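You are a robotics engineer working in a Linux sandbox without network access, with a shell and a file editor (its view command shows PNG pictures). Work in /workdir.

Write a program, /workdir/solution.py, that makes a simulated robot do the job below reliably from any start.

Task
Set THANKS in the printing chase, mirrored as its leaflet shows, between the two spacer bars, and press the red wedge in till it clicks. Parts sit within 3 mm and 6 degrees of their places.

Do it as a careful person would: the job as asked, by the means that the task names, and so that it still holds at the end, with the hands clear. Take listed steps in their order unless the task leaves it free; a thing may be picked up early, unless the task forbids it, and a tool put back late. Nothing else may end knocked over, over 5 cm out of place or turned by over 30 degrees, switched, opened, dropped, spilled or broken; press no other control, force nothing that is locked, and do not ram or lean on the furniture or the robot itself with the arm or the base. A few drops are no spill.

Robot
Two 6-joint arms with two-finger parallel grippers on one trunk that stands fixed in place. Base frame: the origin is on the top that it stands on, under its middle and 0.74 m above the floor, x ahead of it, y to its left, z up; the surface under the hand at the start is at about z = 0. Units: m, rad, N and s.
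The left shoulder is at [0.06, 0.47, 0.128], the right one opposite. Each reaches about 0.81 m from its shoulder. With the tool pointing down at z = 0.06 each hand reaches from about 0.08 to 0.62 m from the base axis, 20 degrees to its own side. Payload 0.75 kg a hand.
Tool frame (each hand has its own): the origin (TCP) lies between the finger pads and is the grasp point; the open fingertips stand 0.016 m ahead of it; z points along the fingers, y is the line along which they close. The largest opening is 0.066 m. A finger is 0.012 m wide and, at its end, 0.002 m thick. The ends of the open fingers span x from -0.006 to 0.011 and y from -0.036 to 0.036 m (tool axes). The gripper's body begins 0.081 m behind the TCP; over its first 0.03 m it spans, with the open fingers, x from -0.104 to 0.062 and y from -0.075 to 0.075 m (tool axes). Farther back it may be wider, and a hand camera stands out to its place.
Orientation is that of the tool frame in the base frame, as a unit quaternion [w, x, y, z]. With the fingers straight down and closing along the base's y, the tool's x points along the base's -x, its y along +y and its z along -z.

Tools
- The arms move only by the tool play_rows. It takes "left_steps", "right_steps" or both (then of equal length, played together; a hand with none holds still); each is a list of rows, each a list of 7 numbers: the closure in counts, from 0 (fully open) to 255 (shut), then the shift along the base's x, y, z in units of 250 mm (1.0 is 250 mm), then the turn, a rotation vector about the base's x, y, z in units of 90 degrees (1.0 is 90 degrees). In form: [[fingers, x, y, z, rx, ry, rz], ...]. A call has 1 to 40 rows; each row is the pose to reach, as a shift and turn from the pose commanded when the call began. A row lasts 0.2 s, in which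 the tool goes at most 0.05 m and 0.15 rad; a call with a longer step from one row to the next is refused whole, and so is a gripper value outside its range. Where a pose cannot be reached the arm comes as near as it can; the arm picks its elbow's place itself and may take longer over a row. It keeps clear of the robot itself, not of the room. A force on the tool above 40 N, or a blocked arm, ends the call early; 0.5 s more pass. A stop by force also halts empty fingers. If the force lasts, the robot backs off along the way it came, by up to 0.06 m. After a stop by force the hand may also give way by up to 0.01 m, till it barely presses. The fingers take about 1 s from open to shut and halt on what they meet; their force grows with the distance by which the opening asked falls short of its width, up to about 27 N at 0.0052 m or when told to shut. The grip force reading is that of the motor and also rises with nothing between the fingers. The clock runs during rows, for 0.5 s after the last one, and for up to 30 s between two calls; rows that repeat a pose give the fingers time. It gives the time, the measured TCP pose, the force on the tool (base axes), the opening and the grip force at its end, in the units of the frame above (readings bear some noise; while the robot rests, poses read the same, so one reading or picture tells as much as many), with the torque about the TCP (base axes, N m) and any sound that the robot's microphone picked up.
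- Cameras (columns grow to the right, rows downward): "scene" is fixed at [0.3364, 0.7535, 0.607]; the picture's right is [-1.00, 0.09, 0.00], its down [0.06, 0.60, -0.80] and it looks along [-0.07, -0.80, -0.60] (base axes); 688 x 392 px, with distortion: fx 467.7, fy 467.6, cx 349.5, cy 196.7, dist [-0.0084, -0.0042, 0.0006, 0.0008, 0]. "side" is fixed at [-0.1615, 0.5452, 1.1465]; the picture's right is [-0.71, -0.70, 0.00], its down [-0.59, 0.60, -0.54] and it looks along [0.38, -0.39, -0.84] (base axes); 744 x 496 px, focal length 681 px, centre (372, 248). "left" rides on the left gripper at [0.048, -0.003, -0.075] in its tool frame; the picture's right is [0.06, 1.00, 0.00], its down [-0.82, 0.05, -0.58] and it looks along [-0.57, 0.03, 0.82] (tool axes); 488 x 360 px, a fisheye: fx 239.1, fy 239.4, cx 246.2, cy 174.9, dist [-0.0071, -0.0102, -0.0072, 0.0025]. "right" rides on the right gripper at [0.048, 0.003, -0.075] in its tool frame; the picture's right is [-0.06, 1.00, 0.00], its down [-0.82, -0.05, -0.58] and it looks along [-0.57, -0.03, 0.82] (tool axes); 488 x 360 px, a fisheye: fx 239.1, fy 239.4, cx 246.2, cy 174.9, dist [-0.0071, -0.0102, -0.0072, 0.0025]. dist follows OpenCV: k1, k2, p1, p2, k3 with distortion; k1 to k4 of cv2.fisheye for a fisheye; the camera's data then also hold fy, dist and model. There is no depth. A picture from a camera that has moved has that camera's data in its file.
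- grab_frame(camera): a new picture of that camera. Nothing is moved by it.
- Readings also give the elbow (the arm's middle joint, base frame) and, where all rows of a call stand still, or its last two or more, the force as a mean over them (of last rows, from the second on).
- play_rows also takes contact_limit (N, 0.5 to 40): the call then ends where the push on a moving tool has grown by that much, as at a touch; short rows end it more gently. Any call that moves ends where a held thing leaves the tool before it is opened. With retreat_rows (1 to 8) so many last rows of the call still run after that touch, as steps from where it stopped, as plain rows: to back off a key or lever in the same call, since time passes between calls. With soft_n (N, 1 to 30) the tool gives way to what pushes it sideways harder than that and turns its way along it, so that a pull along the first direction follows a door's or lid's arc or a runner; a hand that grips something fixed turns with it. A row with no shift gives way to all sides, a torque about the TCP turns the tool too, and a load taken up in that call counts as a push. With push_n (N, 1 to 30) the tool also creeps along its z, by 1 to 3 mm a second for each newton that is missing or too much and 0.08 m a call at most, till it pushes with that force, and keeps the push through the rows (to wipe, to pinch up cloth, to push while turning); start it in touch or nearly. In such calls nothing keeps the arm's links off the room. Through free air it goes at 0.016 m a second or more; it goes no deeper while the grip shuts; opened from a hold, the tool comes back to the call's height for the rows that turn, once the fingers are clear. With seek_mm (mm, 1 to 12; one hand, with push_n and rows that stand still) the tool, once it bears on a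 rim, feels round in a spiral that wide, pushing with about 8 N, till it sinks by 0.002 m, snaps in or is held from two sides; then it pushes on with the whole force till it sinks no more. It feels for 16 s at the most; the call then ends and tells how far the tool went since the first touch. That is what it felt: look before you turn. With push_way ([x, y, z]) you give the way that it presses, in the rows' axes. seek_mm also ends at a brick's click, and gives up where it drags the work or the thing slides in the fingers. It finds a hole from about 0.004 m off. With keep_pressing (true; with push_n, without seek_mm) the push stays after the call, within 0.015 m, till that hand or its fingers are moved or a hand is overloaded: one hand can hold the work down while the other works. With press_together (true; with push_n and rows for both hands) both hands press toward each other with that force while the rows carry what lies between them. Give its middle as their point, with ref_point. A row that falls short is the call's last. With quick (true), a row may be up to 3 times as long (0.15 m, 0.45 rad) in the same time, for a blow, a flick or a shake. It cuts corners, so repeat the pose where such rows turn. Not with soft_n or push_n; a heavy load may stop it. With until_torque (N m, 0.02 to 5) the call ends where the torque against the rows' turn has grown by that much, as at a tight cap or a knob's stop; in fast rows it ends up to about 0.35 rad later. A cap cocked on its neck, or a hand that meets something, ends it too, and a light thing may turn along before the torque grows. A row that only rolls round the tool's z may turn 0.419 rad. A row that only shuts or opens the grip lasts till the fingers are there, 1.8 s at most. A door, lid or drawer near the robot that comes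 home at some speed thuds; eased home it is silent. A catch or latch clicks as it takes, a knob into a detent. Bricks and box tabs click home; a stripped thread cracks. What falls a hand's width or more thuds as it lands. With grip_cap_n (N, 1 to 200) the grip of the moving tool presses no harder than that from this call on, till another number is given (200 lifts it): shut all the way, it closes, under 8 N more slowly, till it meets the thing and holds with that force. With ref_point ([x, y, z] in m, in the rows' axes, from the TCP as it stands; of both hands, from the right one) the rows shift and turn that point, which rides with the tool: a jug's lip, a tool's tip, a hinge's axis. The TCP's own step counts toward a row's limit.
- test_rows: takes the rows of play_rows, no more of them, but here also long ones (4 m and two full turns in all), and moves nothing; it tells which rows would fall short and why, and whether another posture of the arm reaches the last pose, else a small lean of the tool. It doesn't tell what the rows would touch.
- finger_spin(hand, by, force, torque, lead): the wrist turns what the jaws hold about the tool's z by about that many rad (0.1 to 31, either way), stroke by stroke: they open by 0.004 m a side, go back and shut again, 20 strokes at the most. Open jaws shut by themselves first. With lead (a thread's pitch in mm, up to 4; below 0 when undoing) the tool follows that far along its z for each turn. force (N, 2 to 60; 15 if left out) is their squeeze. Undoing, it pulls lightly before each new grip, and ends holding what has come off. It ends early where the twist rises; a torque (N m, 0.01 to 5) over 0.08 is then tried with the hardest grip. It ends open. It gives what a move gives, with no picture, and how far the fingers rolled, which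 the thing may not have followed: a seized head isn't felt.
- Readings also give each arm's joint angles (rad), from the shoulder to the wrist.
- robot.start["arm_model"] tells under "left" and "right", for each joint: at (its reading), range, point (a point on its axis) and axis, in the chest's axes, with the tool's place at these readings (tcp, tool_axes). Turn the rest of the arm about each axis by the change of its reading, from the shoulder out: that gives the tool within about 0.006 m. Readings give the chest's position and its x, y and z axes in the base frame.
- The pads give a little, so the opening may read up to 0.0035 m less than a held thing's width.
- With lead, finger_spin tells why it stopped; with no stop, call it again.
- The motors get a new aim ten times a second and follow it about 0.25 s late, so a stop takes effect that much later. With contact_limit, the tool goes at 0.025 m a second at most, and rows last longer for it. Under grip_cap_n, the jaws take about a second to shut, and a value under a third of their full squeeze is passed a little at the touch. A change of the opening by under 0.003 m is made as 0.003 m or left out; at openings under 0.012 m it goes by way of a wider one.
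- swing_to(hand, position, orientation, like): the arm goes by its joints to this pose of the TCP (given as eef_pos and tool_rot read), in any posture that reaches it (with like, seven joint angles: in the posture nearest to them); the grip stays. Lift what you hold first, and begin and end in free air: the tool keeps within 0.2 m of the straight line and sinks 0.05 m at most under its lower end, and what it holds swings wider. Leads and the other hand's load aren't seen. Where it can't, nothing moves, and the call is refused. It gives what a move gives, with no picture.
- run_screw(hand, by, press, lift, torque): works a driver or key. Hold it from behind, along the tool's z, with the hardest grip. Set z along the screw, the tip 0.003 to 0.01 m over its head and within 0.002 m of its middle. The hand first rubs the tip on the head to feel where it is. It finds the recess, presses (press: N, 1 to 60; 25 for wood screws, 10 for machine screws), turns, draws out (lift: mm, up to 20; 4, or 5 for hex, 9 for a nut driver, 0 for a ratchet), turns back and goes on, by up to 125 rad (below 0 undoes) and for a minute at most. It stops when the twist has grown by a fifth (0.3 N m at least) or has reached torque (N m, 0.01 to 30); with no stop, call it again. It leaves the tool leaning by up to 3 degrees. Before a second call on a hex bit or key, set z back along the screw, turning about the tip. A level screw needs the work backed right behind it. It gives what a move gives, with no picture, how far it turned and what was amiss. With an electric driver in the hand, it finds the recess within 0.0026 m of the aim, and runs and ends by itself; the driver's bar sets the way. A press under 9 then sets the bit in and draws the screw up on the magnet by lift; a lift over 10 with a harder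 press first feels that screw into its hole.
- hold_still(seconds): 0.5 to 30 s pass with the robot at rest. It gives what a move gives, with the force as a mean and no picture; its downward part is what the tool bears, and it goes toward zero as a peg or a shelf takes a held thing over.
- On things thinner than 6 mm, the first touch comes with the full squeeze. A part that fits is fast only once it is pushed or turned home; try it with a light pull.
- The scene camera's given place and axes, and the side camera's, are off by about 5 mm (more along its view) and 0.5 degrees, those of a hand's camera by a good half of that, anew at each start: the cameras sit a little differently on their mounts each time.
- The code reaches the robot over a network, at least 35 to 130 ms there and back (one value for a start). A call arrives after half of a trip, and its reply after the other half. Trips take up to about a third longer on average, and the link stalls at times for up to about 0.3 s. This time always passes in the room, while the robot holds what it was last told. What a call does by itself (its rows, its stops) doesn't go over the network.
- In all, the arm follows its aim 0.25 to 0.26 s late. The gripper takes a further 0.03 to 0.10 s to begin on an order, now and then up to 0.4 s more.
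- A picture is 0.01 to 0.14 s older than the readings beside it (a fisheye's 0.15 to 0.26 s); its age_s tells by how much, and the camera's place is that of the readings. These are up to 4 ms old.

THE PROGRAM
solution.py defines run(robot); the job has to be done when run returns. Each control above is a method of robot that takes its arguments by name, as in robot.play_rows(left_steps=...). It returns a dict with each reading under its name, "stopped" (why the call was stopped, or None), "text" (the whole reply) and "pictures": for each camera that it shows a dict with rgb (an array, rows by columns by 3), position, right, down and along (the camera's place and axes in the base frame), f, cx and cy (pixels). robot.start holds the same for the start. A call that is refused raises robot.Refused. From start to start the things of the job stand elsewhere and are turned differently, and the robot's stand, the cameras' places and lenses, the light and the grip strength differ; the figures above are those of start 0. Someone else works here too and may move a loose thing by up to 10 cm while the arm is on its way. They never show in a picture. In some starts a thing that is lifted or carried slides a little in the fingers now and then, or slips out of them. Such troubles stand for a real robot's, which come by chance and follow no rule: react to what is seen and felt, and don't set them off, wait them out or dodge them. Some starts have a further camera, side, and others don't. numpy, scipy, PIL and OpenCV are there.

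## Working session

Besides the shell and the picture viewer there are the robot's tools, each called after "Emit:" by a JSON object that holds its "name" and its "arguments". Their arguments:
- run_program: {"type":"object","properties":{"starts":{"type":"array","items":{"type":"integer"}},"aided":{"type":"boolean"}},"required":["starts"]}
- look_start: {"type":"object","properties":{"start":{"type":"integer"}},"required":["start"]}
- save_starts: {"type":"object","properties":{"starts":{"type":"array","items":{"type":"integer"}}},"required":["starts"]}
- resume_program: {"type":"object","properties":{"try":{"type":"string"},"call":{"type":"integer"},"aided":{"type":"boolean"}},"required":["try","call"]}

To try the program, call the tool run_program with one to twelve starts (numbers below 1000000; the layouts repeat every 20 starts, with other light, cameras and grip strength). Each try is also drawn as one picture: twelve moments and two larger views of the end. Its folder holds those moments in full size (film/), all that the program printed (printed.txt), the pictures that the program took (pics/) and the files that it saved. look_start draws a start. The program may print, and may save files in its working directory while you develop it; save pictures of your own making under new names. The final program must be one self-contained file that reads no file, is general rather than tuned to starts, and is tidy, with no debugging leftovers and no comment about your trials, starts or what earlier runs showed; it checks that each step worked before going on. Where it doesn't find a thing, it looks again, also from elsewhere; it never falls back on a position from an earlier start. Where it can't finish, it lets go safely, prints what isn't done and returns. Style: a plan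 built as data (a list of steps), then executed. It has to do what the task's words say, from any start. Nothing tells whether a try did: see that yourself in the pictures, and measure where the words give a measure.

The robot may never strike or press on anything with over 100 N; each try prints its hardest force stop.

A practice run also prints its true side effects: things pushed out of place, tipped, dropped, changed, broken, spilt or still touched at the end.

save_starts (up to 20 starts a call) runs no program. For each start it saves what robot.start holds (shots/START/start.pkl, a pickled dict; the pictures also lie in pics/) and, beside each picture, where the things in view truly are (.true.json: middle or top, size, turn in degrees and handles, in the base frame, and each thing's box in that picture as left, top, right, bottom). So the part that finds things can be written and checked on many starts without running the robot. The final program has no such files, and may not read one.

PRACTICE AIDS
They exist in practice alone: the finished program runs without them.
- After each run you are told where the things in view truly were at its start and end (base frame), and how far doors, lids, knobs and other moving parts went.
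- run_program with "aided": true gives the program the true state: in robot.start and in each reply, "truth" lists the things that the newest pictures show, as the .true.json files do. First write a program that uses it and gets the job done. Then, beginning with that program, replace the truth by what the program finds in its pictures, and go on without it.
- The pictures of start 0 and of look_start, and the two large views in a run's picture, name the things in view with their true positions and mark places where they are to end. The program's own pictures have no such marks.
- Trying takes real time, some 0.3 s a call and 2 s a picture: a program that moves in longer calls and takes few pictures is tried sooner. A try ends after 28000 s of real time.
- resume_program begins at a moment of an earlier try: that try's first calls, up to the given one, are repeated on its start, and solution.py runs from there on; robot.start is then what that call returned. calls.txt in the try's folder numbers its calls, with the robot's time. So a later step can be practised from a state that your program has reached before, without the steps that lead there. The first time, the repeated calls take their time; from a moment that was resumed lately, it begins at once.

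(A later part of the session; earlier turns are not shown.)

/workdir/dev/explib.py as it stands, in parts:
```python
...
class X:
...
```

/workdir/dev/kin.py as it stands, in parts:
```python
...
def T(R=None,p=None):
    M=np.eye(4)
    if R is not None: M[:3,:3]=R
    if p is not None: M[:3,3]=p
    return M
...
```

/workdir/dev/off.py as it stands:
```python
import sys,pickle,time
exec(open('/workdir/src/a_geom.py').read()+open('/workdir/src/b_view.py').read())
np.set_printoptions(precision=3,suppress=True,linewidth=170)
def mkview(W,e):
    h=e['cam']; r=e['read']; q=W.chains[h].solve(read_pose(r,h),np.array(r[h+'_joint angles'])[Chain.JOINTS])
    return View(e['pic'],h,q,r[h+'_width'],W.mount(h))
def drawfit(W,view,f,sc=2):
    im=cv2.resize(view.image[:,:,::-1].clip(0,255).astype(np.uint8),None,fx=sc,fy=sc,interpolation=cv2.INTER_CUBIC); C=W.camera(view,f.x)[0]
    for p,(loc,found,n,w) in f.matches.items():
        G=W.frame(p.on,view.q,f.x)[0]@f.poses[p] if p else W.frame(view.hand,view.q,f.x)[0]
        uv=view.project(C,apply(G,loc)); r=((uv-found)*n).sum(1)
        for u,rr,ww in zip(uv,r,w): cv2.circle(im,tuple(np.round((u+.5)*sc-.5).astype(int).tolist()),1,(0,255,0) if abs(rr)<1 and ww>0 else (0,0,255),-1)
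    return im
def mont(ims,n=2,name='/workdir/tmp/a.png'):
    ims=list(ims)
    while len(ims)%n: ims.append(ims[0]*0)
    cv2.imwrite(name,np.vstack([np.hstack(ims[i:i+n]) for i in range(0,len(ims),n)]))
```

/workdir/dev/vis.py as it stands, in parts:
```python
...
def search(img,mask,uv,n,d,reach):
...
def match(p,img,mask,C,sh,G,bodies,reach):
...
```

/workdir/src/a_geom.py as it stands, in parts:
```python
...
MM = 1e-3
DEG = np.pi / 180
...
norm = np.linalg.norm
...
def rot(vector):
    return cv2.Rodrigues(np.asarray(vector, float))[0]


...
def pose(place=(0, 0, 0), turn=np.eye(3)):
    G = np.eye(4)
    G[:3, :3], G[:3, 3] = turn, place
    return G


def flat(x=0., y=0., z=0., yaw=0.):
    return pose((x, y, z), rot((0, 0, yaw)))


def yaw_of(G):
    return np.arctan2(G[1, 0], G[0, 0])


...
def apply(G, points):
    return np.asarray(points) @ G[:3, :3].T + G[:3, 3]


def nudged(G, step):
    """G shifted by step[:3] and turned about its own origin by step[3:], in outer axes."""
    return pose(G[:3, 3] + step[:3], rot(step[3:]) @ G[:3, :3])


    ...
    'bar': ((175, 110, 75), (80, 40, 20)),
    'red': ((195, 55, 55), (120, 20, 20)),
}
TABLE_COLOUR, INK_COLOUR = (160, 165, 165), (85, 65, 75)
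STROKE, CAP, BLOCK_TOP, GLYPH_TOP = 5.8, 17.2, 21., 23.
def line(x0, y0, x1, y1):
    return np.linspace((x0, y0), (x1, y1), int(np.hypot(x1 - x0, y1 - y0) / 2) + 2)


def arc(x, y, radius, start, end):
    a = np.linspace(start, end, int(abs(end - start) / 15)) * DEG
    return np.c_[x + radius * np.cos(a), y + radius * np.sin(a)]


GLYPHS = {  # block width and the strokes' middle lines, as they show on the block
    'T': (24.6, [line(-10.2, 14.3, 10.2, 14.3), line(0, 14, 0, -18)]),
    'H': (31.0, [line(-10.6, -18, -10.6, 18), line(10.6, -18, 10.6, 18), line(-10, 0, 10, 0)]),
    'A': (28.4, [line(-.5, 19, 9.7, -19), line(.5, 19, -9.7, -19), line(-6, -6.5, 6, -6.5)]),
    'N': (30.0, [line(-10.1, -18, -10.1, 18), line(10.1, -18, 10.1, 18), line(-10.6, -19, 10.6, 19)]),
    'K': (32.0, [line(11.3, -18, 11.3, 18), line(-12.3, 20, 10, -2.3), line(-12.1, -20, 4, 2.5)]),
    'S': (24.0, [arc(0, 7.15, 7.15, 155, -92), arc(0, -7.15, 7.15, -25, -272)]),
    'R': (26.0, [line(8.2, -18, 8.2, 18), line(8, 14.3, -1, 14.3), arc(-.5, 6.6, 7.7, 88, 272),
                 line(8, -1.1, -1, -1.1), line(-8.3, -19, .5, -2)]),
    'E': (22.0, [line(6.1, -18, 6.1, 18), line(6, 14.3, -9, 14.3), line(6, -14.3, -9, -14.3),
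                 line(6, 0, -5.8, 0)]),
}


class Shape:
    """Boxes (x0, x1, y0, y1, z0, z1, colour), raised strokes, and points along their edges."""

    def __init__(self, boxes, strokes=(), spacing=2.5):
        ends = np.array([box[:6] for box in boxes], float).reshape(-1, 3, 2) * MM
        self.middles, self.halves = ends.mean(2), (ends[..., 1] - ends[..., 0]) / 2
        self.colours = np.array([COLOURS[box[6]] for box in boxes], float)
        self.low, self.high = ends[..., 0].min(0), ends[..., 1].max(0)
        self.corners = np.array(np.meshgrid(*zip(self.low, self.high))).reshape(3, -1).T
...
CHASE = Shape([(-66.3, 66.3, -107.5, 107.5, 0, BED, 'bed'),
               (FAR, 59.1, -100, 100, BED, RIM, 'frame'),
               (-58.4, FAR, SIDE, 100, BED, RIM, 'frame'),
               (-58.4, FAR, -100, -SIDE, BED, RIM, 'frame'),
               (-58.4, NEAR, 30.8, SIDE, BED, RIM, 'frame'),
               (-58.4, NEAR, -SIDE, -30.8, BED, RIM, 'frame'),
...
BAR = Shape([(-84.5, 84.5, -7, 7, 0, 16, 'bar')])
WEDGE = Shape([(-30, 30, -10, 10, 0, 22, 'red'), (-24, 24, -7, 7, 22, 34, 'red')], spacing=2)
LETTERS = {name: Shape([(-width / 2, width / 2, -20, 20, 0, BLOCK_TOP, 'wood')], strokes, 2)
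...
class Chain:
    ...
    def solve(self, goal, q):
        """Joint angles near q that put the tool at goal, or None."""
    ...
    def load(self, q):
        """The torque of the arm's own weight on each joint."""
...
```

View /workdir/tmp/a.png

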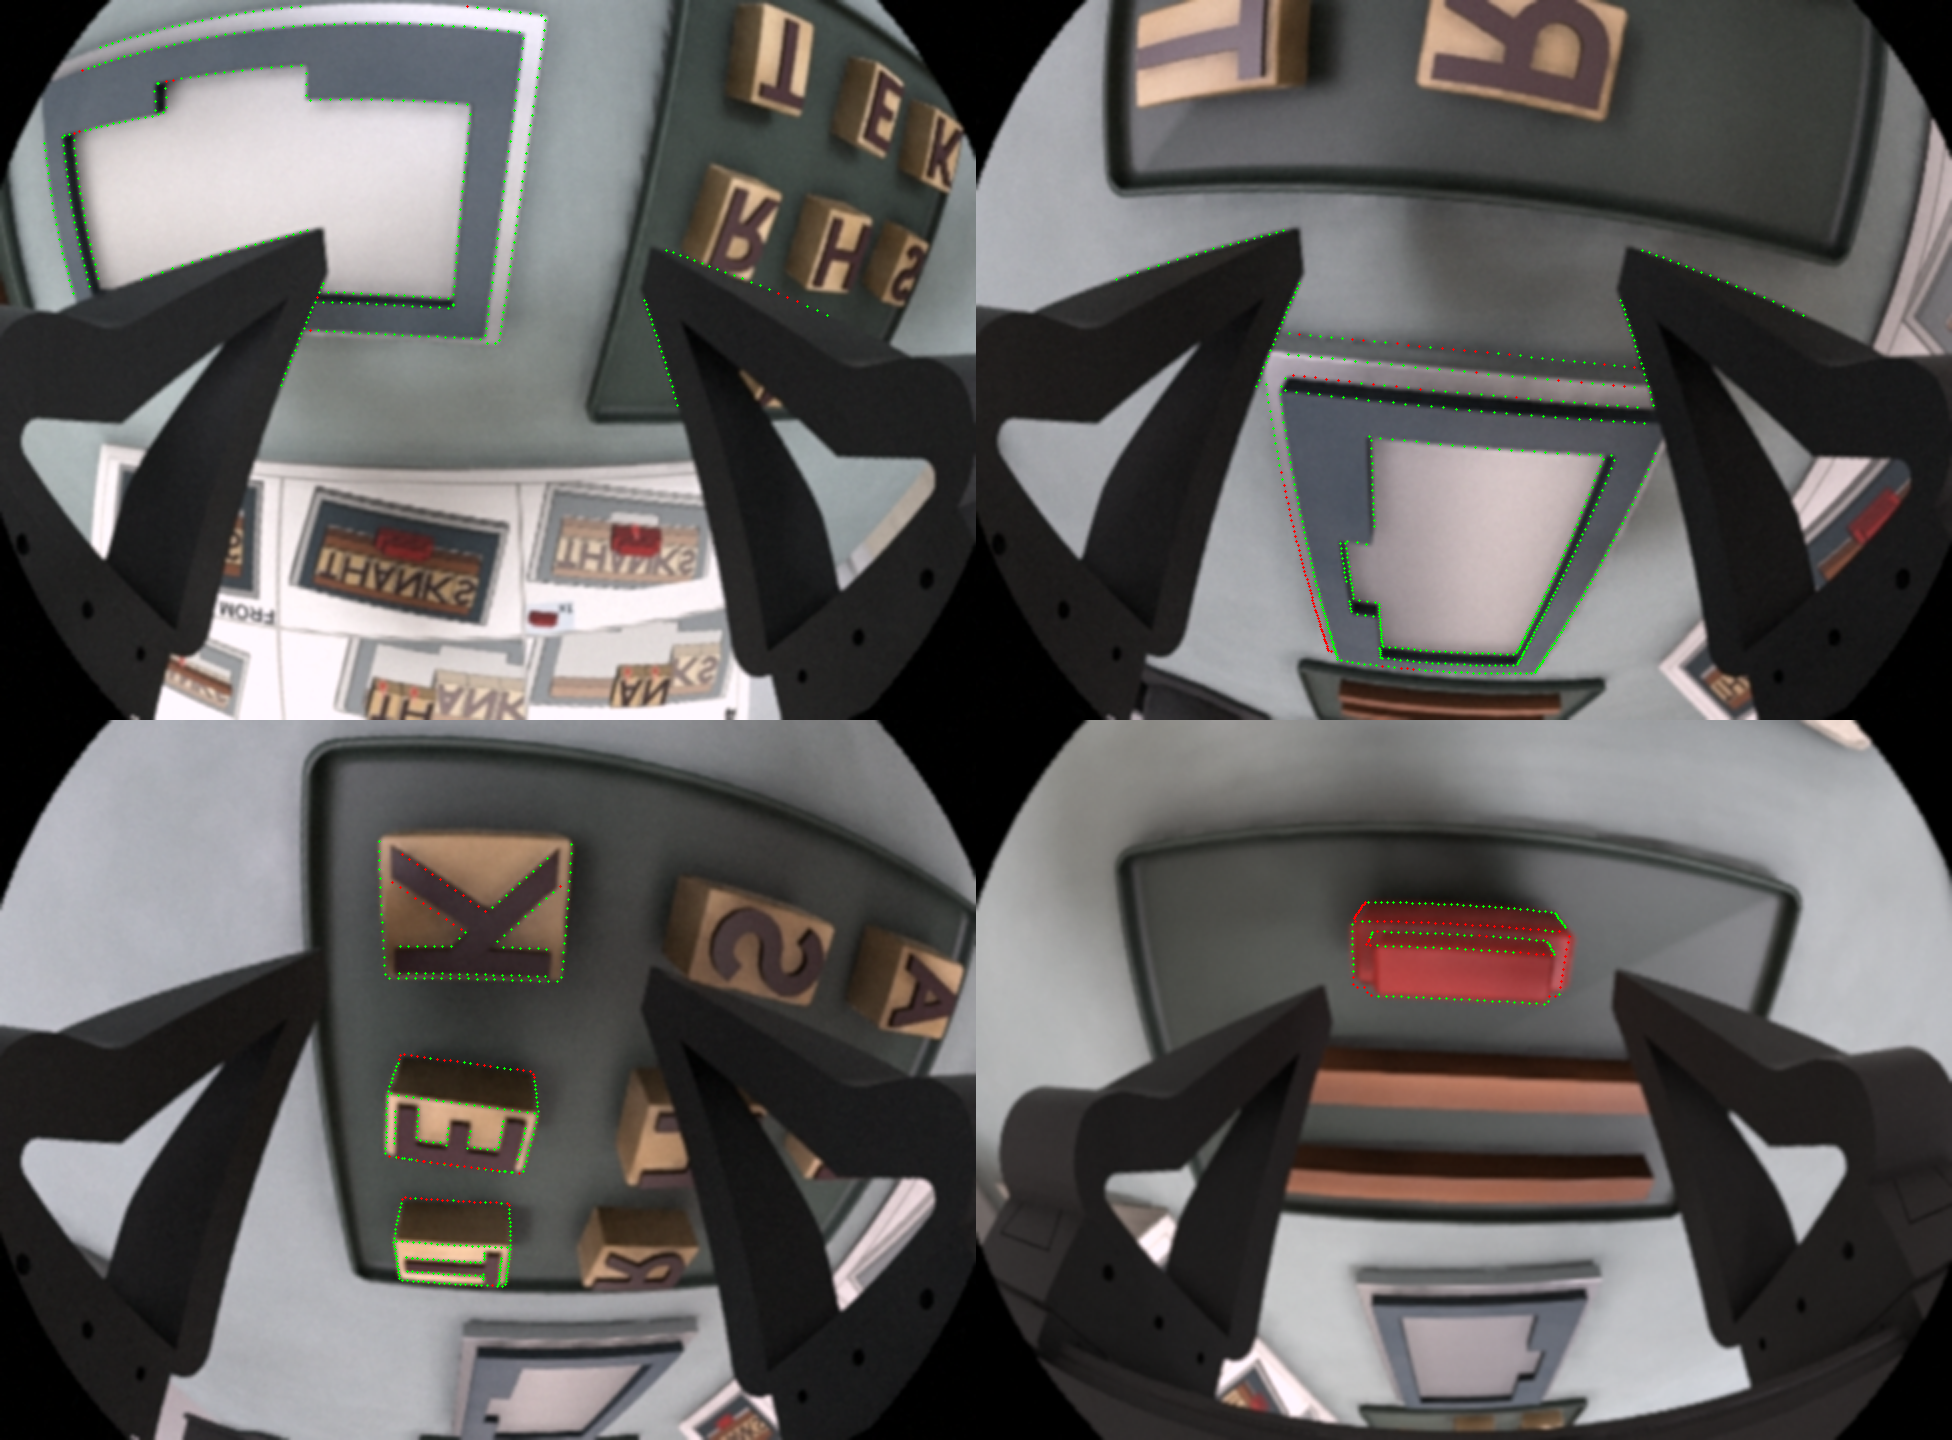

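```bash
cd /workdir; cat > tmp/o2.py <<'E'
exec(open('/workdir/dev/off.py').read())
from scipy.spatial import cKDTree
FIX=np.full(6,1e-6); data=[]
for s in (10,8):
  st=pickle.load(open(f'shots/{s}/start.pkl','rb')); log=pickle.load(open(f'runs/007_start{s}/log.pkl','rb'))
  W=World(st); W.chase.on='chase'; wl=None
  def keep(f): W.x,W.P=f.x,f.P; [setattr(p,'local',G) for p,G in f.poses.items()]
  for i,e in enumerate(log):
    v=mkview(W,e); W.advance(v)
    if i in (0,19):
        f=W.fit(v,{},(16,12,8,4,3),fingers=True); keep(f); v=mkview(W,e)
        C=W.camera(v)[0]; hits=[v.search(C,CHASE,z,(.33,.33,.33),tuple(np.arange(-8,9,4)*DEG),cell=2*MM)[0] for z in (.005,.02,.035)]; seed=max(hits,key=lambda h:h[0])[1]
        if i==0: W.x[W.PLACE]=seed[0,3],seed[1,3],yaw_of(seed)
        f=W.fit(v,{W.chase:FIX},(12,8,5,3,3),seed=seed,fingers=True)
    elif e['name']=='chase': f=W.fit(v,{W.chase:FIX},fingers=True)
    elif i<19:
        C=W.camera(v)[0]; hits=[]
        for p in W.parts[:8]: hits+=[(s_,p,G) for s_,G in v.search(C,p.shape,.027,(.6,.4,-1),tuple(np.arange(-90,90 if p.name in 'HNS' else 270,10)*DEG))]
        hits.sort(key=lambda h:-h[0]); sp={}
        for s_,p,G in hits:
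            if s_>.68 and all(norm(G[:2,3]-o.local[:2,3])>.015 for o in sp):
                p.on='table'; p.local=G; p.local[2,3]=.004; sp[p]=np.r_[.01,.01,.001,.005,.005,.2]
        f=W.fit(v,sp)
    else:
        C=W.camera(v)[0]; p=W.parts[10]
        if wl is None:
            G=v.search(C,WEDGE,.03 if s==10 else .024,(1,-.5,-.5),tuple(np.arange(-90,90,10)*DEG))[0][1]; G[2,3]=.004
            if s==8:
                c=[]
                for sg in(1,-1):
                    p.on='table'; p.local=G@pose((0,sg*.014,.01),rot((sg*np.pi/2,0,0))); c.append((W.fit(v,{p:np.r_[.01,.01,.001,.005,.005,.2]}).quality[p],p.local))
                print([a[0] for a in c]); G=max(c,key=lambda a:a[0])[1]
            p.on='table'; p.local=G; wl=G; p.local=W.fit(v,{p:np.r_[.01,.01,.001,.005,.005,.2]},(12,8,5,3)).poses[p]
            tr=e['truth']; wt=[t for t in tr if 'wedge' in t['name']][0]; d=apply(p.local,(0,0,.017))-wt['centre']; d[2]=0
            for b,t in zip(W.parts[8:10],[t for t in tr if 'bar' in t['name']]): b.on='table'; b.local=flat(*(np.array(t['centre'])+d)[:2],.004,t['yaw']*DEG)
        sp={}
        for b in W.parts[8:]:
            b.local[2,3]=.004 if (b is not p or s==10) else .014; sp[b]=np.r_[.002,.002,.0005,.002,.002,.02]
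        f=W.fit(v,sp); print(s,i,[(o.name,round(q,2)) for o,q in f.quality.items()])
    keep(f); C=W.camera(v)[0]
    for p,q in f.quality.items():
        if p and p.name!='chase' and q>.4: data.append([p.name,v,C,W.where(p),[(o.shape,W.where(o)) for o in f.quality if o and o is not p]])
def mkletter(L):
    w=GLYPHS[L][0]
    def S(width,strokes): return Shape([(-width/2,width/2,-20,20,0,BLOCK_TOP,'wood')],strokes,2)
    return {'T':([w,14.3,10.2],lambda v:S(v[0],[line(-v[2],v[1],v[2],v[1]),line(0,14,0,-18)])),
    'H':([w,10.6],lambda v:S(v[0],[line(-v[1],-18,-v[1],18),line(v[1],-18,v[1],18),line(-10,0,10,0)])),
    'A':([w,-.5,9.7,-6.5],lambda v:S(v[0],[line(v[1],19,v[2],-19),line(-v[1],19,-v[2],-19),line(-6,v[3],6,v[3])])),
    'N':([w,10.1,10.6],lambda v:S(v[0],[line(-v[1],-18,-v[1],18),line(v[1],-18,v[1],18),line(-v[2],-19,v[2],19)])),
    'K':([w,11.3,-12.3,-2.3,-12.1,4],lambda v:S(v[0],[line(v[1],-18,v[1],18),line(v[2],20,10,v[3]),line(v[4],-20,v[5],2.5)])),
    'S':([w,0,7.15,7.15],lambda v:S(v[0],[arc(v[1],v[2],v[3],155,-92),arc(-v[1],-v[2],v[3],-25,-272)])),
    'R':([w,8.2,14.3,-.5,-1.1,-8.3,.5],lambda v:S(v[0],[line(v[1],-18,v[1],18),line(8,v[2],-1,v[2]),arc(v[3],(v[2]+v[4])/2,(v[2]-v[4])/2,88,272),line(8,v[4],-1,v[4]),line(v[5],-19,v[6],-2)])),
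    'E':([w,6.1,14.3,0],lambda v:S(v[0],[line(v[1],-18,v[1],18),line(6,v[2],-9,v[2]),line(6,-v[2],-9,-v[2]),line(6,v[3],-5.8,v[3])]))}[L]
models={L:mkletter(L) for L in 'THANKSRE'}
models['wedge']=([30,10,0.,22,24,7,34],lambda v:Shape([(-v[0],v[0],-v[1],v[1],v[2],v[3],'red'),(-v[4],v[4],-v[5],v[5],v[3],v[6],'red')],spacing=2))
models['bar']=([84.5,7,16],lambda v:Shape([(-v[0],v[0],-v[1],v[1],0,v[2],'bar')]))
ims=[]
for name,(val,mk) in models.items():
    val=np.array(val,float)+.00123
    for it in range(7):
        sh=mk(val); ds=[]
        for e in np.eye(len(val)):
            s2=mk(val+1e-3*e); ds.append((s2.points[cKDTree(s2.points).query(sh.points)[1]]-sh.points).clip(-3e-6,3e-6)/1e-3)
        tree=cKDTree(sh.points); H=np.eye(len(val))*.3; b=np.zeros(len(val)); qs=[]; gl=[]
        for d in data:
            if d[0]!=name: continue
            _,v,C,G,oth=d; m=v.match(C,sh,G,[(sh,G)]+oth,5 if it<3 else 3)
            if not m: continue
            loc,found,n,w=m; l2=loc.copy(); ii=tree.query(loc)[1]; dist=tree.query(loc)[0]; l2[dist>1e-6,2]=GLYPH_TOP*MM; ii=tree.query(l2)[1]
            f=lambda G,loc:((v.project(C,apply(G,loc))-found)*n).sum(1)
            pr=np.diag(1/np.r_[.003,.003,.001,.005,.005,.05]**2); z=np.zeros(6)
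            for k in range(3):
                r=f(nudged(G,z),loc); Jc=np.array([(f(nudged(G,z+1e-6*e),loc)-r)/1e-6 for e in np.eye(6)]).T; ww=w/(1+(r/(1.5 if it<3 else .6))**2); A=Jc.T@(Jc*ww[:,None])+pr; z-=np.linalg.solve(A,Jc.T@(ww*r)+pr@z)
            G2=nudged(G,z); r=f(G2,loc); Js=np.array([(f(G2,loc+dd[ii]*.01)-r)/.01 for dd in ds]).T; X=Jc.T@(Js*ww[:,None])
            H+=Js.T@(Js*ww[:,None])-X.T@np.linalg.solve(A,X); b+=Js.T@(ww*r); qs.append(((abs(r)<1)&(w>0)).mean())
            d[3]=flat(*(G2[:2,3]-G[:2,3]),0,0)@nudged(G,np.r_[0,0,0,0,0,z[5]])
            ra=sh.outs[ii].any(1)&(ww>.3)
            if ra.any():
                px=(f(G2,loc+sh.outs[ii]*1e-4)-r)/.1; gl+=list(-r[ra]/px[ra])
            if it==6 and name=='wedge':
                im=cv2.resize(v.image[:,:,::-1].clip(0,255).astype(np.uint8),None,fx=3,fy=3,interpolation=cv2.INTER_CUBIC); uv=v.project(C,apply(G2,loc))
                for u,rr,w_ in zip(uv,r,w): cv2.circle(im,tuple(np.round((u+.5)*3-1).astype(int).tolist()),1,(0,255,0) if abs(rr)<1 and w_>0 else (255,255,0),-1)
                ims.append(cv2.getRectSubPix(im,(400,360),tuple(uv.mean(0)*3)))
        val-=np.linalg.solve(H,b)
    print(name,len(qs),val.round(2),np.mean(qs).round(2),'stroke bias',np.median(gl).round(2) if gl else '')
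mont(ims[::2][:16],4)
E
python tmp/o2.py
```

```text
10 22 [('bar', np.float64(0.96)), ('bar', np.float64(0.98)), ('wedge', np.float64(0.56))]
10 23 [('bar', np.float64(0.77)), ('bar', np.float64(0.94)), ('wedge', np.float64(0.76))]
10 24 [('bar', np.float64(0.73)), ('bar', np.float64(0.91)), ('wedge', np.float64(0.45))]
10 25 [('bar', np.float64(0.89)), ('bar', np.float64(0.86)), ('wedge', np.float64(0.66))]
10 26 [('bar', np.float64(0.83)), ('bar', np.float64(0.95)), ('wedge', np.float64(0.54))]
10 27 [('bar', np.float64(0.97)), ('bar', np.float64(0.8)), ('wedge', np.float64(0.44))]
10 28 [('bar', np.float64(0.73)), ('bar', np.float64(0.84)), ('wedge', np.float64(0.61))]
10 29 [('bar', np.float64(0.99)), ('bar', np.float64(0.76)), ('wedge', np.float64(0.68))]
10 30 [('bar', np.float64(0.81)), ('bar', np.float64(0.87)), ('wedge', np.float64(0.23))]
10 31 [('bar', np.float64(0.84)), ('bar', np.float64(0.94)), ('wedge', np.float64(0.65))]
10 32 [('bar', np.float64(0.82)), ('bar', np.float64(0.76)), ('wedge', np.float64(0.71))]
10 33 [('bar', np.float64(0.92)), ('bar', np.float64(0.95)), ('wedge', np.float64(0.69))]
10 34 [('bar', np.float64(0.95)), ('wedge', np.float64(0.78))]
10 35 [('bar', np.float64(0.96)), ('bar', np.float64(0.96)), ('wedge', np.float64(0.43))]
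[np.float64(0.07035175879396985), np.float64(0.05042016806722689)]
8 22 [('bar', np.float64(0.41)), ('bar', np.float64(0.66)), ('wedge', np.float64(0.28))]
8 23 [('bar', np.float64(0.29)), ('bar', np.float64(0.57)), ('wedge', np.float64(0.21))]
8 24 [('bar', np.float64(0.27)), ('bar', np.float64(0.43)), ('wedge', np.float64(0.12))]
8 25 [('bar', np.float64(0.74)), ('bar', np.float64(0.45)), ('wedge', np.float64(0.1))]
8 26 [('bar', np.float64(0.37)), ('bar', np.float64(0.62)), ('wedge', np.float64(0.32))]
8 27 [('bar', np.float64(0.66)), ('bar', np.float64(0.53)), ('wedge', np.float64(0.16))]
8 28 [('bar', np.float64(0.06)), ('bar', np.float64(0.47)), ('wedge', np.float64(0.16))]
8 29 [('bar', np.float64(0.05)), ('bar', np.float64(0.57)), ('wedge', np.float64(0.18))]
8 30 [('bar', np.float64(0.26)), ('bar', np.float64(0.72)), ('wedge', np.float64(0.13))]
8 31 [('bar', np.float64(0.38)), ('bar', np.float64(0.73)), ('wedge', np.float64(0.11))]
8 32 [('bar', np.float64(0.7)), ('wedge', np.float64(0.24))]
8 33 [('bar', np.float64(0.94)), ('wedge', np.float64(0.07))]
8 34 [('wedge', np.float64(0.2))]
8 35 [('wedge', np.float64(0.22))]
T 12 [24.86 14.27 10.2 ] 0.92 stroke bias -0.05
H 12 [31.19 10.77] 0.94 stroke bias -0.05
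A 7 [27.74  0.09  9.93 -6.55] 0.97 stroke bias -0.01
N 6 [29.67 10.03 11.17] 0.96 stroke bias -0.04
K 10 [ 32.61  11.43 -13.34  -2.25 -12.79   2.72] 0.94 stroke bias -0.03
S 6 [23.42 -0.1   7.21  7.01] 0.97 stroke bias 0.04
R 8 [26.51  8.36 14.26 -0.74 -0.89 -8.92 -0.53] 0.92 stroke bias -0.05
E 10 [21.96  6.07 14.38 -0.02] 0.9 stroke bias -0.06
wedge 13 [30.16  9.75  2.33 22.08 22.3   6.82 35.08] 0.72 stroke bias 
bar 42 [88.39  7.03 15.05] 0.85 stroke bias 
```

View /workdir/tmp/a.png

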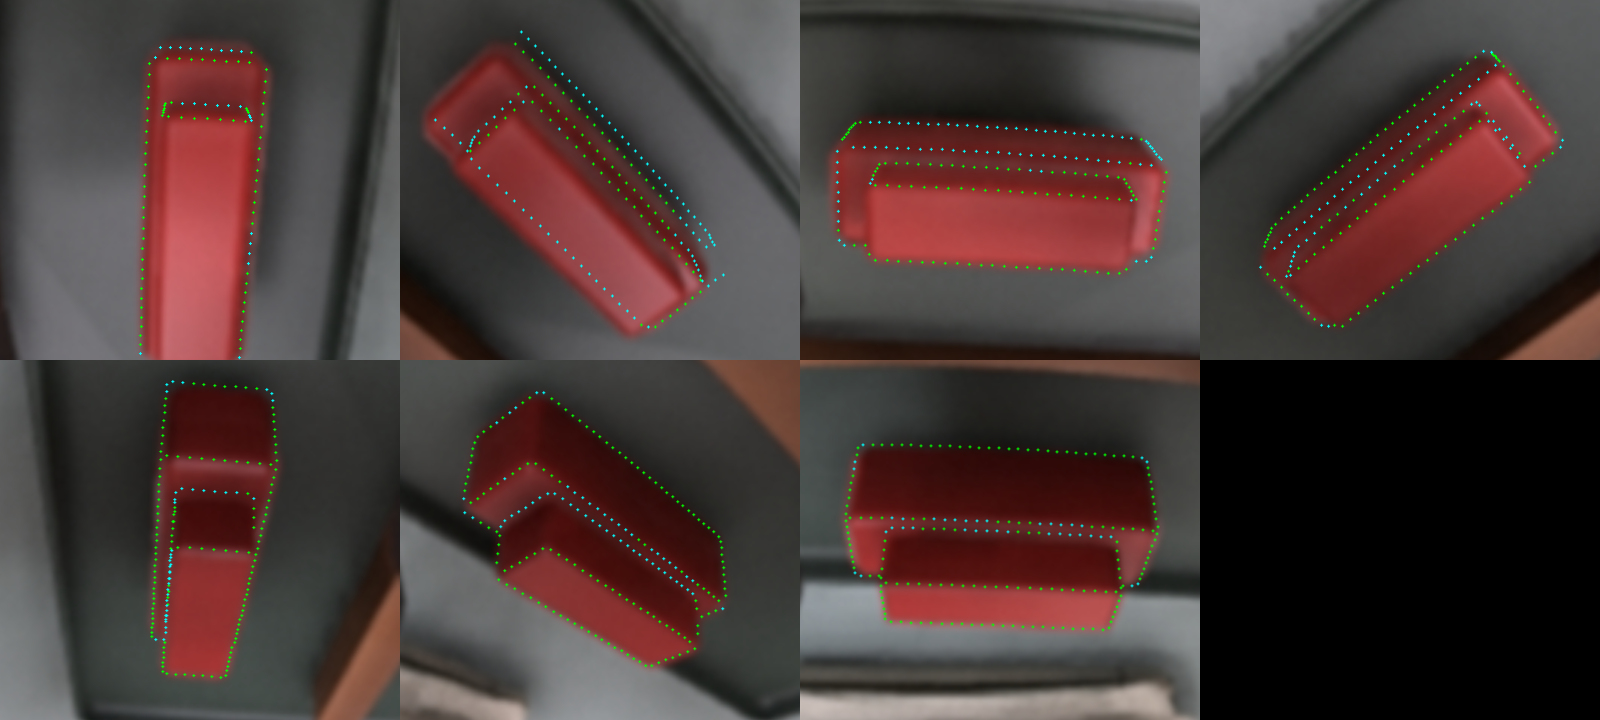

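```bash
cd /workdir; python - <<'E'
import re
p='src/a_geom.py'; s=open(p).read()
a=s.index("GLYPHS = {"); b=s.index("class Shape")
s=s[:a]+'''GLYPHS = {  # block width and the strokes' middle lines, as they show on the block
    'T': (24.8, [line(-10.2, 14.3, 10.2, 14.3), line(0, 14, 0, -18)]),
    'H': (31.2, [line(-10.8, -18, -10.8, 18), line(10.8, -18, 10.8, 18), line(-10, 0, 10, 0)]),
    'A': (27.9, [line(0, 19, 9.9, -19), line(0, 19, -9.9, -19), line(-6, -6.5, 6, -6.5)]),
    'N': (29.8, [line(-10, -18, -10, 18), line(10, -18, 10, 18), line(-11.2, -19, 11.2, 19)]),
    'K': (32.3, [line(11.4, -18, 11.4, 18), line(-13.3, 20, 10, -2.2), line(-12.8, -20, 2.7, 2.5)]),
    'S': (23.7, [arc(0, 7.2, 7.05, 155, -92), arc(0, -7.2, 7.05, -25, -272)]),
    'R': (26.3, [line(8.3, -18, 8.3, 18), line(8, 14.3, -1, 14.3), arc(-.7, 6.7, 7.6, 88, 272),
                 line(8, -.9, -1, -.9), line(-8.9, -19, -.5, -2)]),
    'E': (22.0, [line(6.1, -18, 6.1, 18), line(6, 14.3, -9, 14.3), line(6, -14.3, -9, -14.3),
                 line(6, 0, -5.8, 0)]),
}


'''+s[b:]
s=s.replace("""    'red': ((195, 55, 55), (120, 20, 20)),
""","""    'wedge': ((150, 35, 35), (150, 35, 35)),
    'handle': ((195, 55, 55), (130, 25, 25)),
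""").replace("WEDGE = Shape([(-30, 30, -10, 10, 0, 22, 'red'), (-24, 24, -7, 7, 22, 34, 'red')], spacing=2)","WEDGE = Shape([(-30, 30, -10, 10, 0, 22, 'wedge'), (-22, 22, -7, 7, 18, 34, 'handle')], spacing=2)")
open(p,'w').write(s)
E
python tmp/o1.py 8 19 20 21 22 | tail -n 42 | cut -c1-150
```

```text
    T 0.86 (266 101 -90) E 0.72 (265 161 -90) K 0.58 (266 104 90) S 0.54 (266 101 -80) A 0.45 (266 101 100) H 0.45 (265 164 -90) R 0.43 (265 155 -150)
16 t 0.9s T 0.99 (265.7 100.4 4.1 -86.5) E 0.92 (263.7 162.3 3.5 -92.7)
    R 0.83 (337 102 -90) T 0.75 (266 101 -90) H 0.72 (335 164 -80) N 0.59 (337 162 -90) K 0.53 (337 159 100) E 0.52 (295 102 0) A 0.48 (337 158 -100) 
17 r 0.9s R 0.99 (337.0 102.1 4.7 -92.5) T 0.95 (265.1 100.4 4.1 -86.7) H 0.96 (335.3 163.8 4.1 -85.6)
    E 0.83 (264 162 -90) T 0.62 (267 102 90) S 0.60 (264 162 -90) H 0.59 (264 167 -90) K 0.55 (273 102 -50) N 0.47 (287 216 -20) R 0.45 (291 206 -10) 
18 e 0.9s E 0.99 (264.1 161.9 4.0 -92.5)
mount [ 0.51   0.84   2.529  0.087  1.326 -0.939] {None: np.float64(1.0)}
[np.float64(0.6978715062141418), np.float64(0.6567171216011047), np.float64(0.46976518630981445)]
19 chase 0.2s chase 1.00 (341.7 -87.7 0.0 0.3)
20 chase 0.1s chase 0.98 (341.4 -87.6 0.0 0.2)
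21 chase 0.1s chase 0.95 (340.0 -87.6 -0.0 -0.3)
    wedge 0.80 (381 -325 0) bar 0.52 (332 -315 -2) bar 0.46 (398 -271 -2)
22 wedge 0.5s wedge 0.19 (380.8 -325.2 4.4 -2.8)
    wedge 0.78 (403 -328 0) bar 0.31 (441 -318 -2) bar 0.31 (420 -280 2)
23 wedge 0.3s wedge 0.19 (399.8 -328.0 3.9 -2.7)
    wedge 0.76 (332 -327 0) bar 0.61 (341 -316 -2) bar 0.42 (344 -270 -2)
24 wedge 0.4s wedge 0.18 (332.5 -327.6 3.8 -2.8)
    wedge 0.65 (361 -391 -10) bar 0.48 (350 -333 -2) bar 0.24 (371 -462 2)
25 wedge 0.3s 
    wedge 0.73 (332 -327 0) bar 0.72 (355 -271 -2) bar 0.50 (376 -317 -2)
26 wedge 0.4s wedge 0.19 (331.6 -328.4 3.9 -2.4) bar 0.69 (355.0 -266.3 2.3 -2.5)
    wedge 0.59 (355 -391 -10) bar 0.33 (330 -458 2) bar 0.27 (375 -343 -2)
27 wedge 0.3s 
    wedge 0.78 (388 -327 0) bar 0.62 (343 -314 -2) bar 0.44 (344 -268 -2)
28 wedge 0.4s wedge 0.22 (390.6 -327.6 2.9 -2.5)
    wedge 0.74 (368 -342 0) bar 0.38 (331 -324 2) bar 0.24 (394 -512 -22)
29 wedge 0.3s wedge 0.35 (375.2 -333.1 1.3 -2.8)
    wedge 0.77 (326 -320 0) bar 0.48 (359 -267 -2) bar 0.41 (349 -315 -6)
30 wedge 0.4s wedge 0.18 (326.1 -320.8 4.3 -2.6)
    wedge 0.75 (305 -322 0) bar 0.41 (344 -312 -2) bar 0.31 (353 -275 2)
31 wedge 0.3s wedge 0.19 (300.7 -323.8 4.0 -2.6)
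    wedge 0.79 (393 -277 0) bar 0.50 (357 -314 -2) bar 0.35 (350 -266 -2)
32 wedge 0.4s wedge 0.26 (395.2 -278.1 2.4 -2.5)
    wedge 0.77 (366 -274 0) bar 0.56 (354 -316 -2) bar 0.40 (339 -268 -2)
33 wedge 0.3s wedge 0.22 (370.3 -271.7 -1.5 -2.3)
    wedge 0.72 (355 -380 0) bar 0.46 (315 -315 -6) bar 0.41 (338 -529 2)
34 wedge 0.5s wedge 0.29 (356.2 -382.3 0.1 -1.3)
    bar 0.82 (342 -315 -2) wedge 0.77 (298 -307 0) bar 0.23 (399 -397 -2)
35 wedge 0.3s bar 1.00 (348.7 -316.3 3.4 -2.6) wedge 0.27 (297.8 -306.4 3.3 -2.7)
[ -5.865  -8.056   3.296  -6.259   7.245 -43.927   0.      0.314  -0.009   0.028  -0.063   0.     -2.406   1.114   3.6    -3.944  -1.3     0.455   0.0
  -1.022   1.206   0.051] [-27.924 -30.313  -2.201  78.374  10.612 -26.843   0.      4.182  -1.285  -1.672   1.341   0.      0.429   0.57    2.524  -2
   0.508   0.403   0.082 340.956 -86.967  -4.348]
```

View /workdir/tmp/a.png

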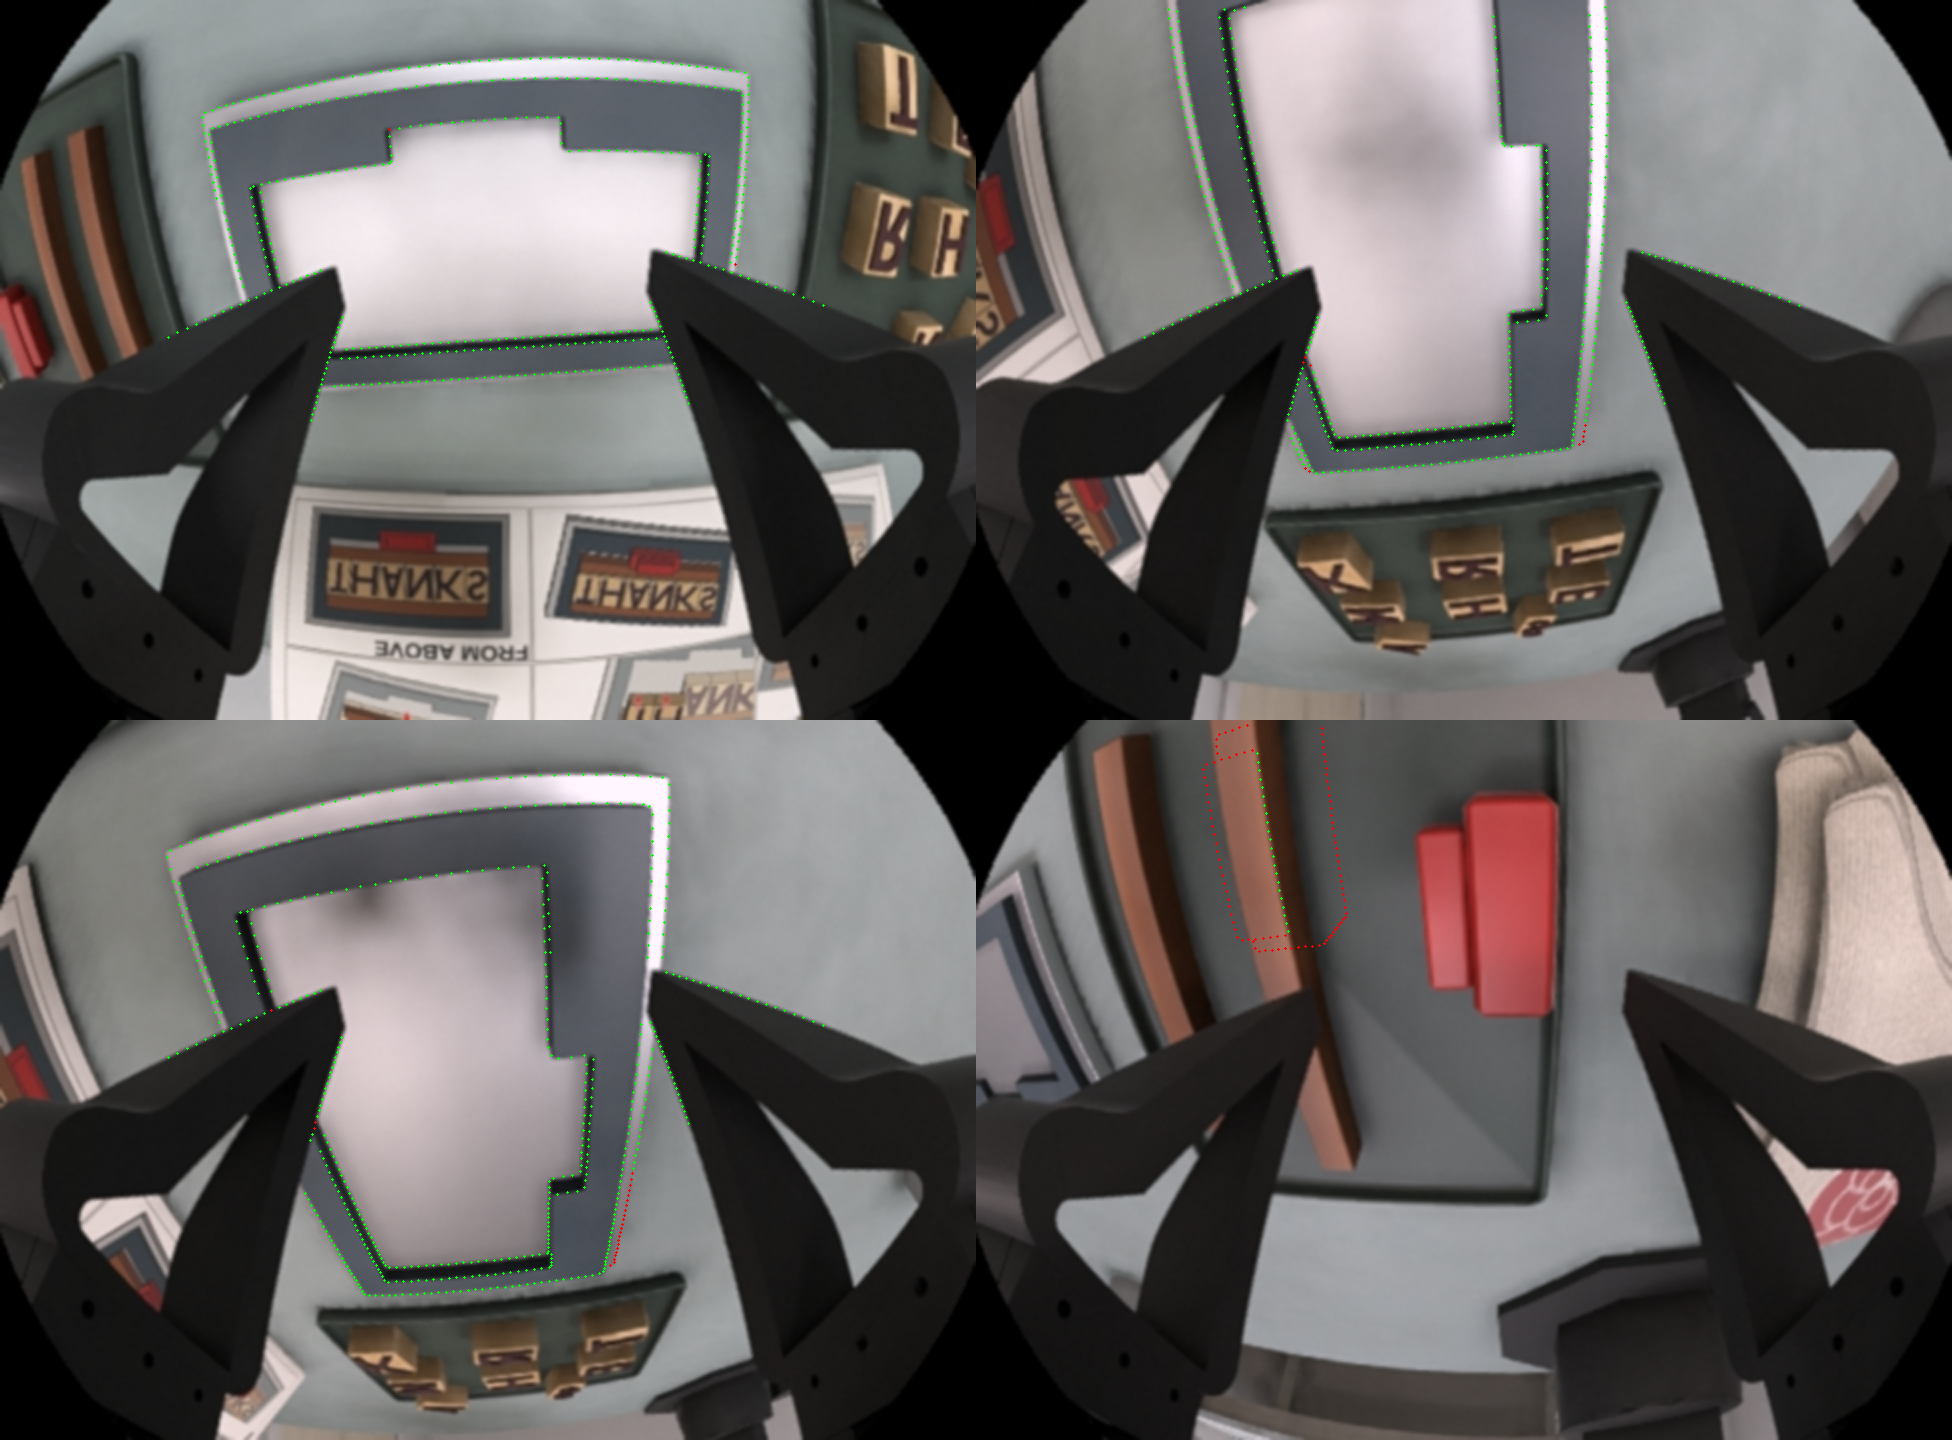

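```bash
cd /workdir; cat > tmp/o3.py <<'E'
exec(open('/workdir/dev/off.py').read())
import json
for s in range(20):
    st=pickle.load(open(f'shots/{s}/start.pkl','rb')); W=World(st); out=[]
    for h in('left','right'):
        v=mkview(W,dict(cam=h,read=st,pic=st['pictures'][h])); C=W.camera(v)[0]
        xs,ys=np.meshgrid(np.arange(.2,.46,.001),np.arange(.05,.4,.001)*(1 if h=='left' else -1.1)); col,hid=v.sample(v.project(C,np.dstack([xs,ys,xs*0+.02]))); c=col[~hid]
        ch=c[:,0]-c[:,2]; k=ch>35; hue=(c[k,1]-c[k,2])/ch[k]
        out.append(' '.join('%3d'%min(999,n//10) for n in np.histogram(hue,np.arange(-.3,.81,.1))[0])+' ch%4.0f'%(np.percentile(ch[k],70) if k.any() else 0))
    print('%2d'%s,' | '.join(out))
E
python tmp/o3.py
```

```text
 0   0   0   0   9  58  85  85 196 216  90  86 ch  58 |   0   0   0  49   0  97 261   0   0   0   0 ch  77
 1   0   0   0   0   5 112 206 495  31   0   0 ch  64 |   0   0  50 229  17 305  67   0   0   0   0 ch  69
 2   0   0   0   0   0  32 124 317  14   0   0 ch  65 |   0   2  64 178   1 228 186   0   0   0   0 ch  70
 3   0   0   0   0   0  22 159 432   7   0   0 ch  60 |   0   0   2 189   0 304  82   0   0   0   0 ch  63
 4   0   0   0   0   0   1 121 481  74   0   0 ch  63 |   0   0   0 182   0 172 228   0   0   0   0 ch  65
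 5   0   0   0   0  11 123 217 497 100   3   0 ch  67 |   0   0  33 205   4 205 178   0   0   0   0 ch  73
 6   0   0   0   0   0   6 117 413   3   0   0 ch  58 |   0   0   3 164   0 132 225   0   0   0   0 ch  70
 7   0   0   0   0   3  92 174 478   8   0   0 ch  66 |   0   0   0 151   0 235 116   0   0   0   0 ch  76
 8   0   0   0   0   0  46 171 477  25   0   0 ch  66 |   0   0   0 239   0 330 126   0   0   0   0 ch  77
 9   0   0   0   0   0  70 180 498   2   0   0 ch  60 |   0   0   0 185   0 457  48   1   0   0   0 ch  81
10   0   0   0   0   0  22 137 414  49   0   0 ch  63 |   0   0   0 197   0  80 330   0   0   0   0 ch  76
11   0   0   0   0   1  48  93 265  28   0   0 ch  64 |   0   0  42 196   8 200 219   0   0   0   0 ch  65
12   0   0   0   0   0   7  96 443  82   0   0 ch  60 |   0   0   0 202   0 172 273   0   0   0   0 ch  73
13   0   0   0   0   0  58 185 426  22   0   0 ch  66 |   0   0  79 185   9 382  57   0   0   0   0 ch  77
14   0   0   0   0   4  66 139 466  36   0   0 ch  62 |   0   0   5 233   0 303  79  13   1   0   0 ch  87
15   0   0   0   0   2  87 177 434  13   0   0 ch  63 |   0   0  61 164   0 173 218   0   0   0   0 ch  57
16   0   0   0   0   0  29 136 373  19   0   0 ch  60 |   0   0  10 186   0 286 152   0   0   0   0 ch  72
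17   0   0   0   0   1  67 159 473  10   0   0 ch  71 |   0   1  60 164   7 319  97   0   0   0   0 ch  70
18   0   0   0   0   4  56 124 448  16   0   0 ch  68 |   0   0   3 169   0 168 208   0   0   0   0 ch  69
19   0   0   0   0   0  30 201 461  19   0   0 ch  64 |   0   0  14 236   0 337 113   0   0   0   0 ch  73
```

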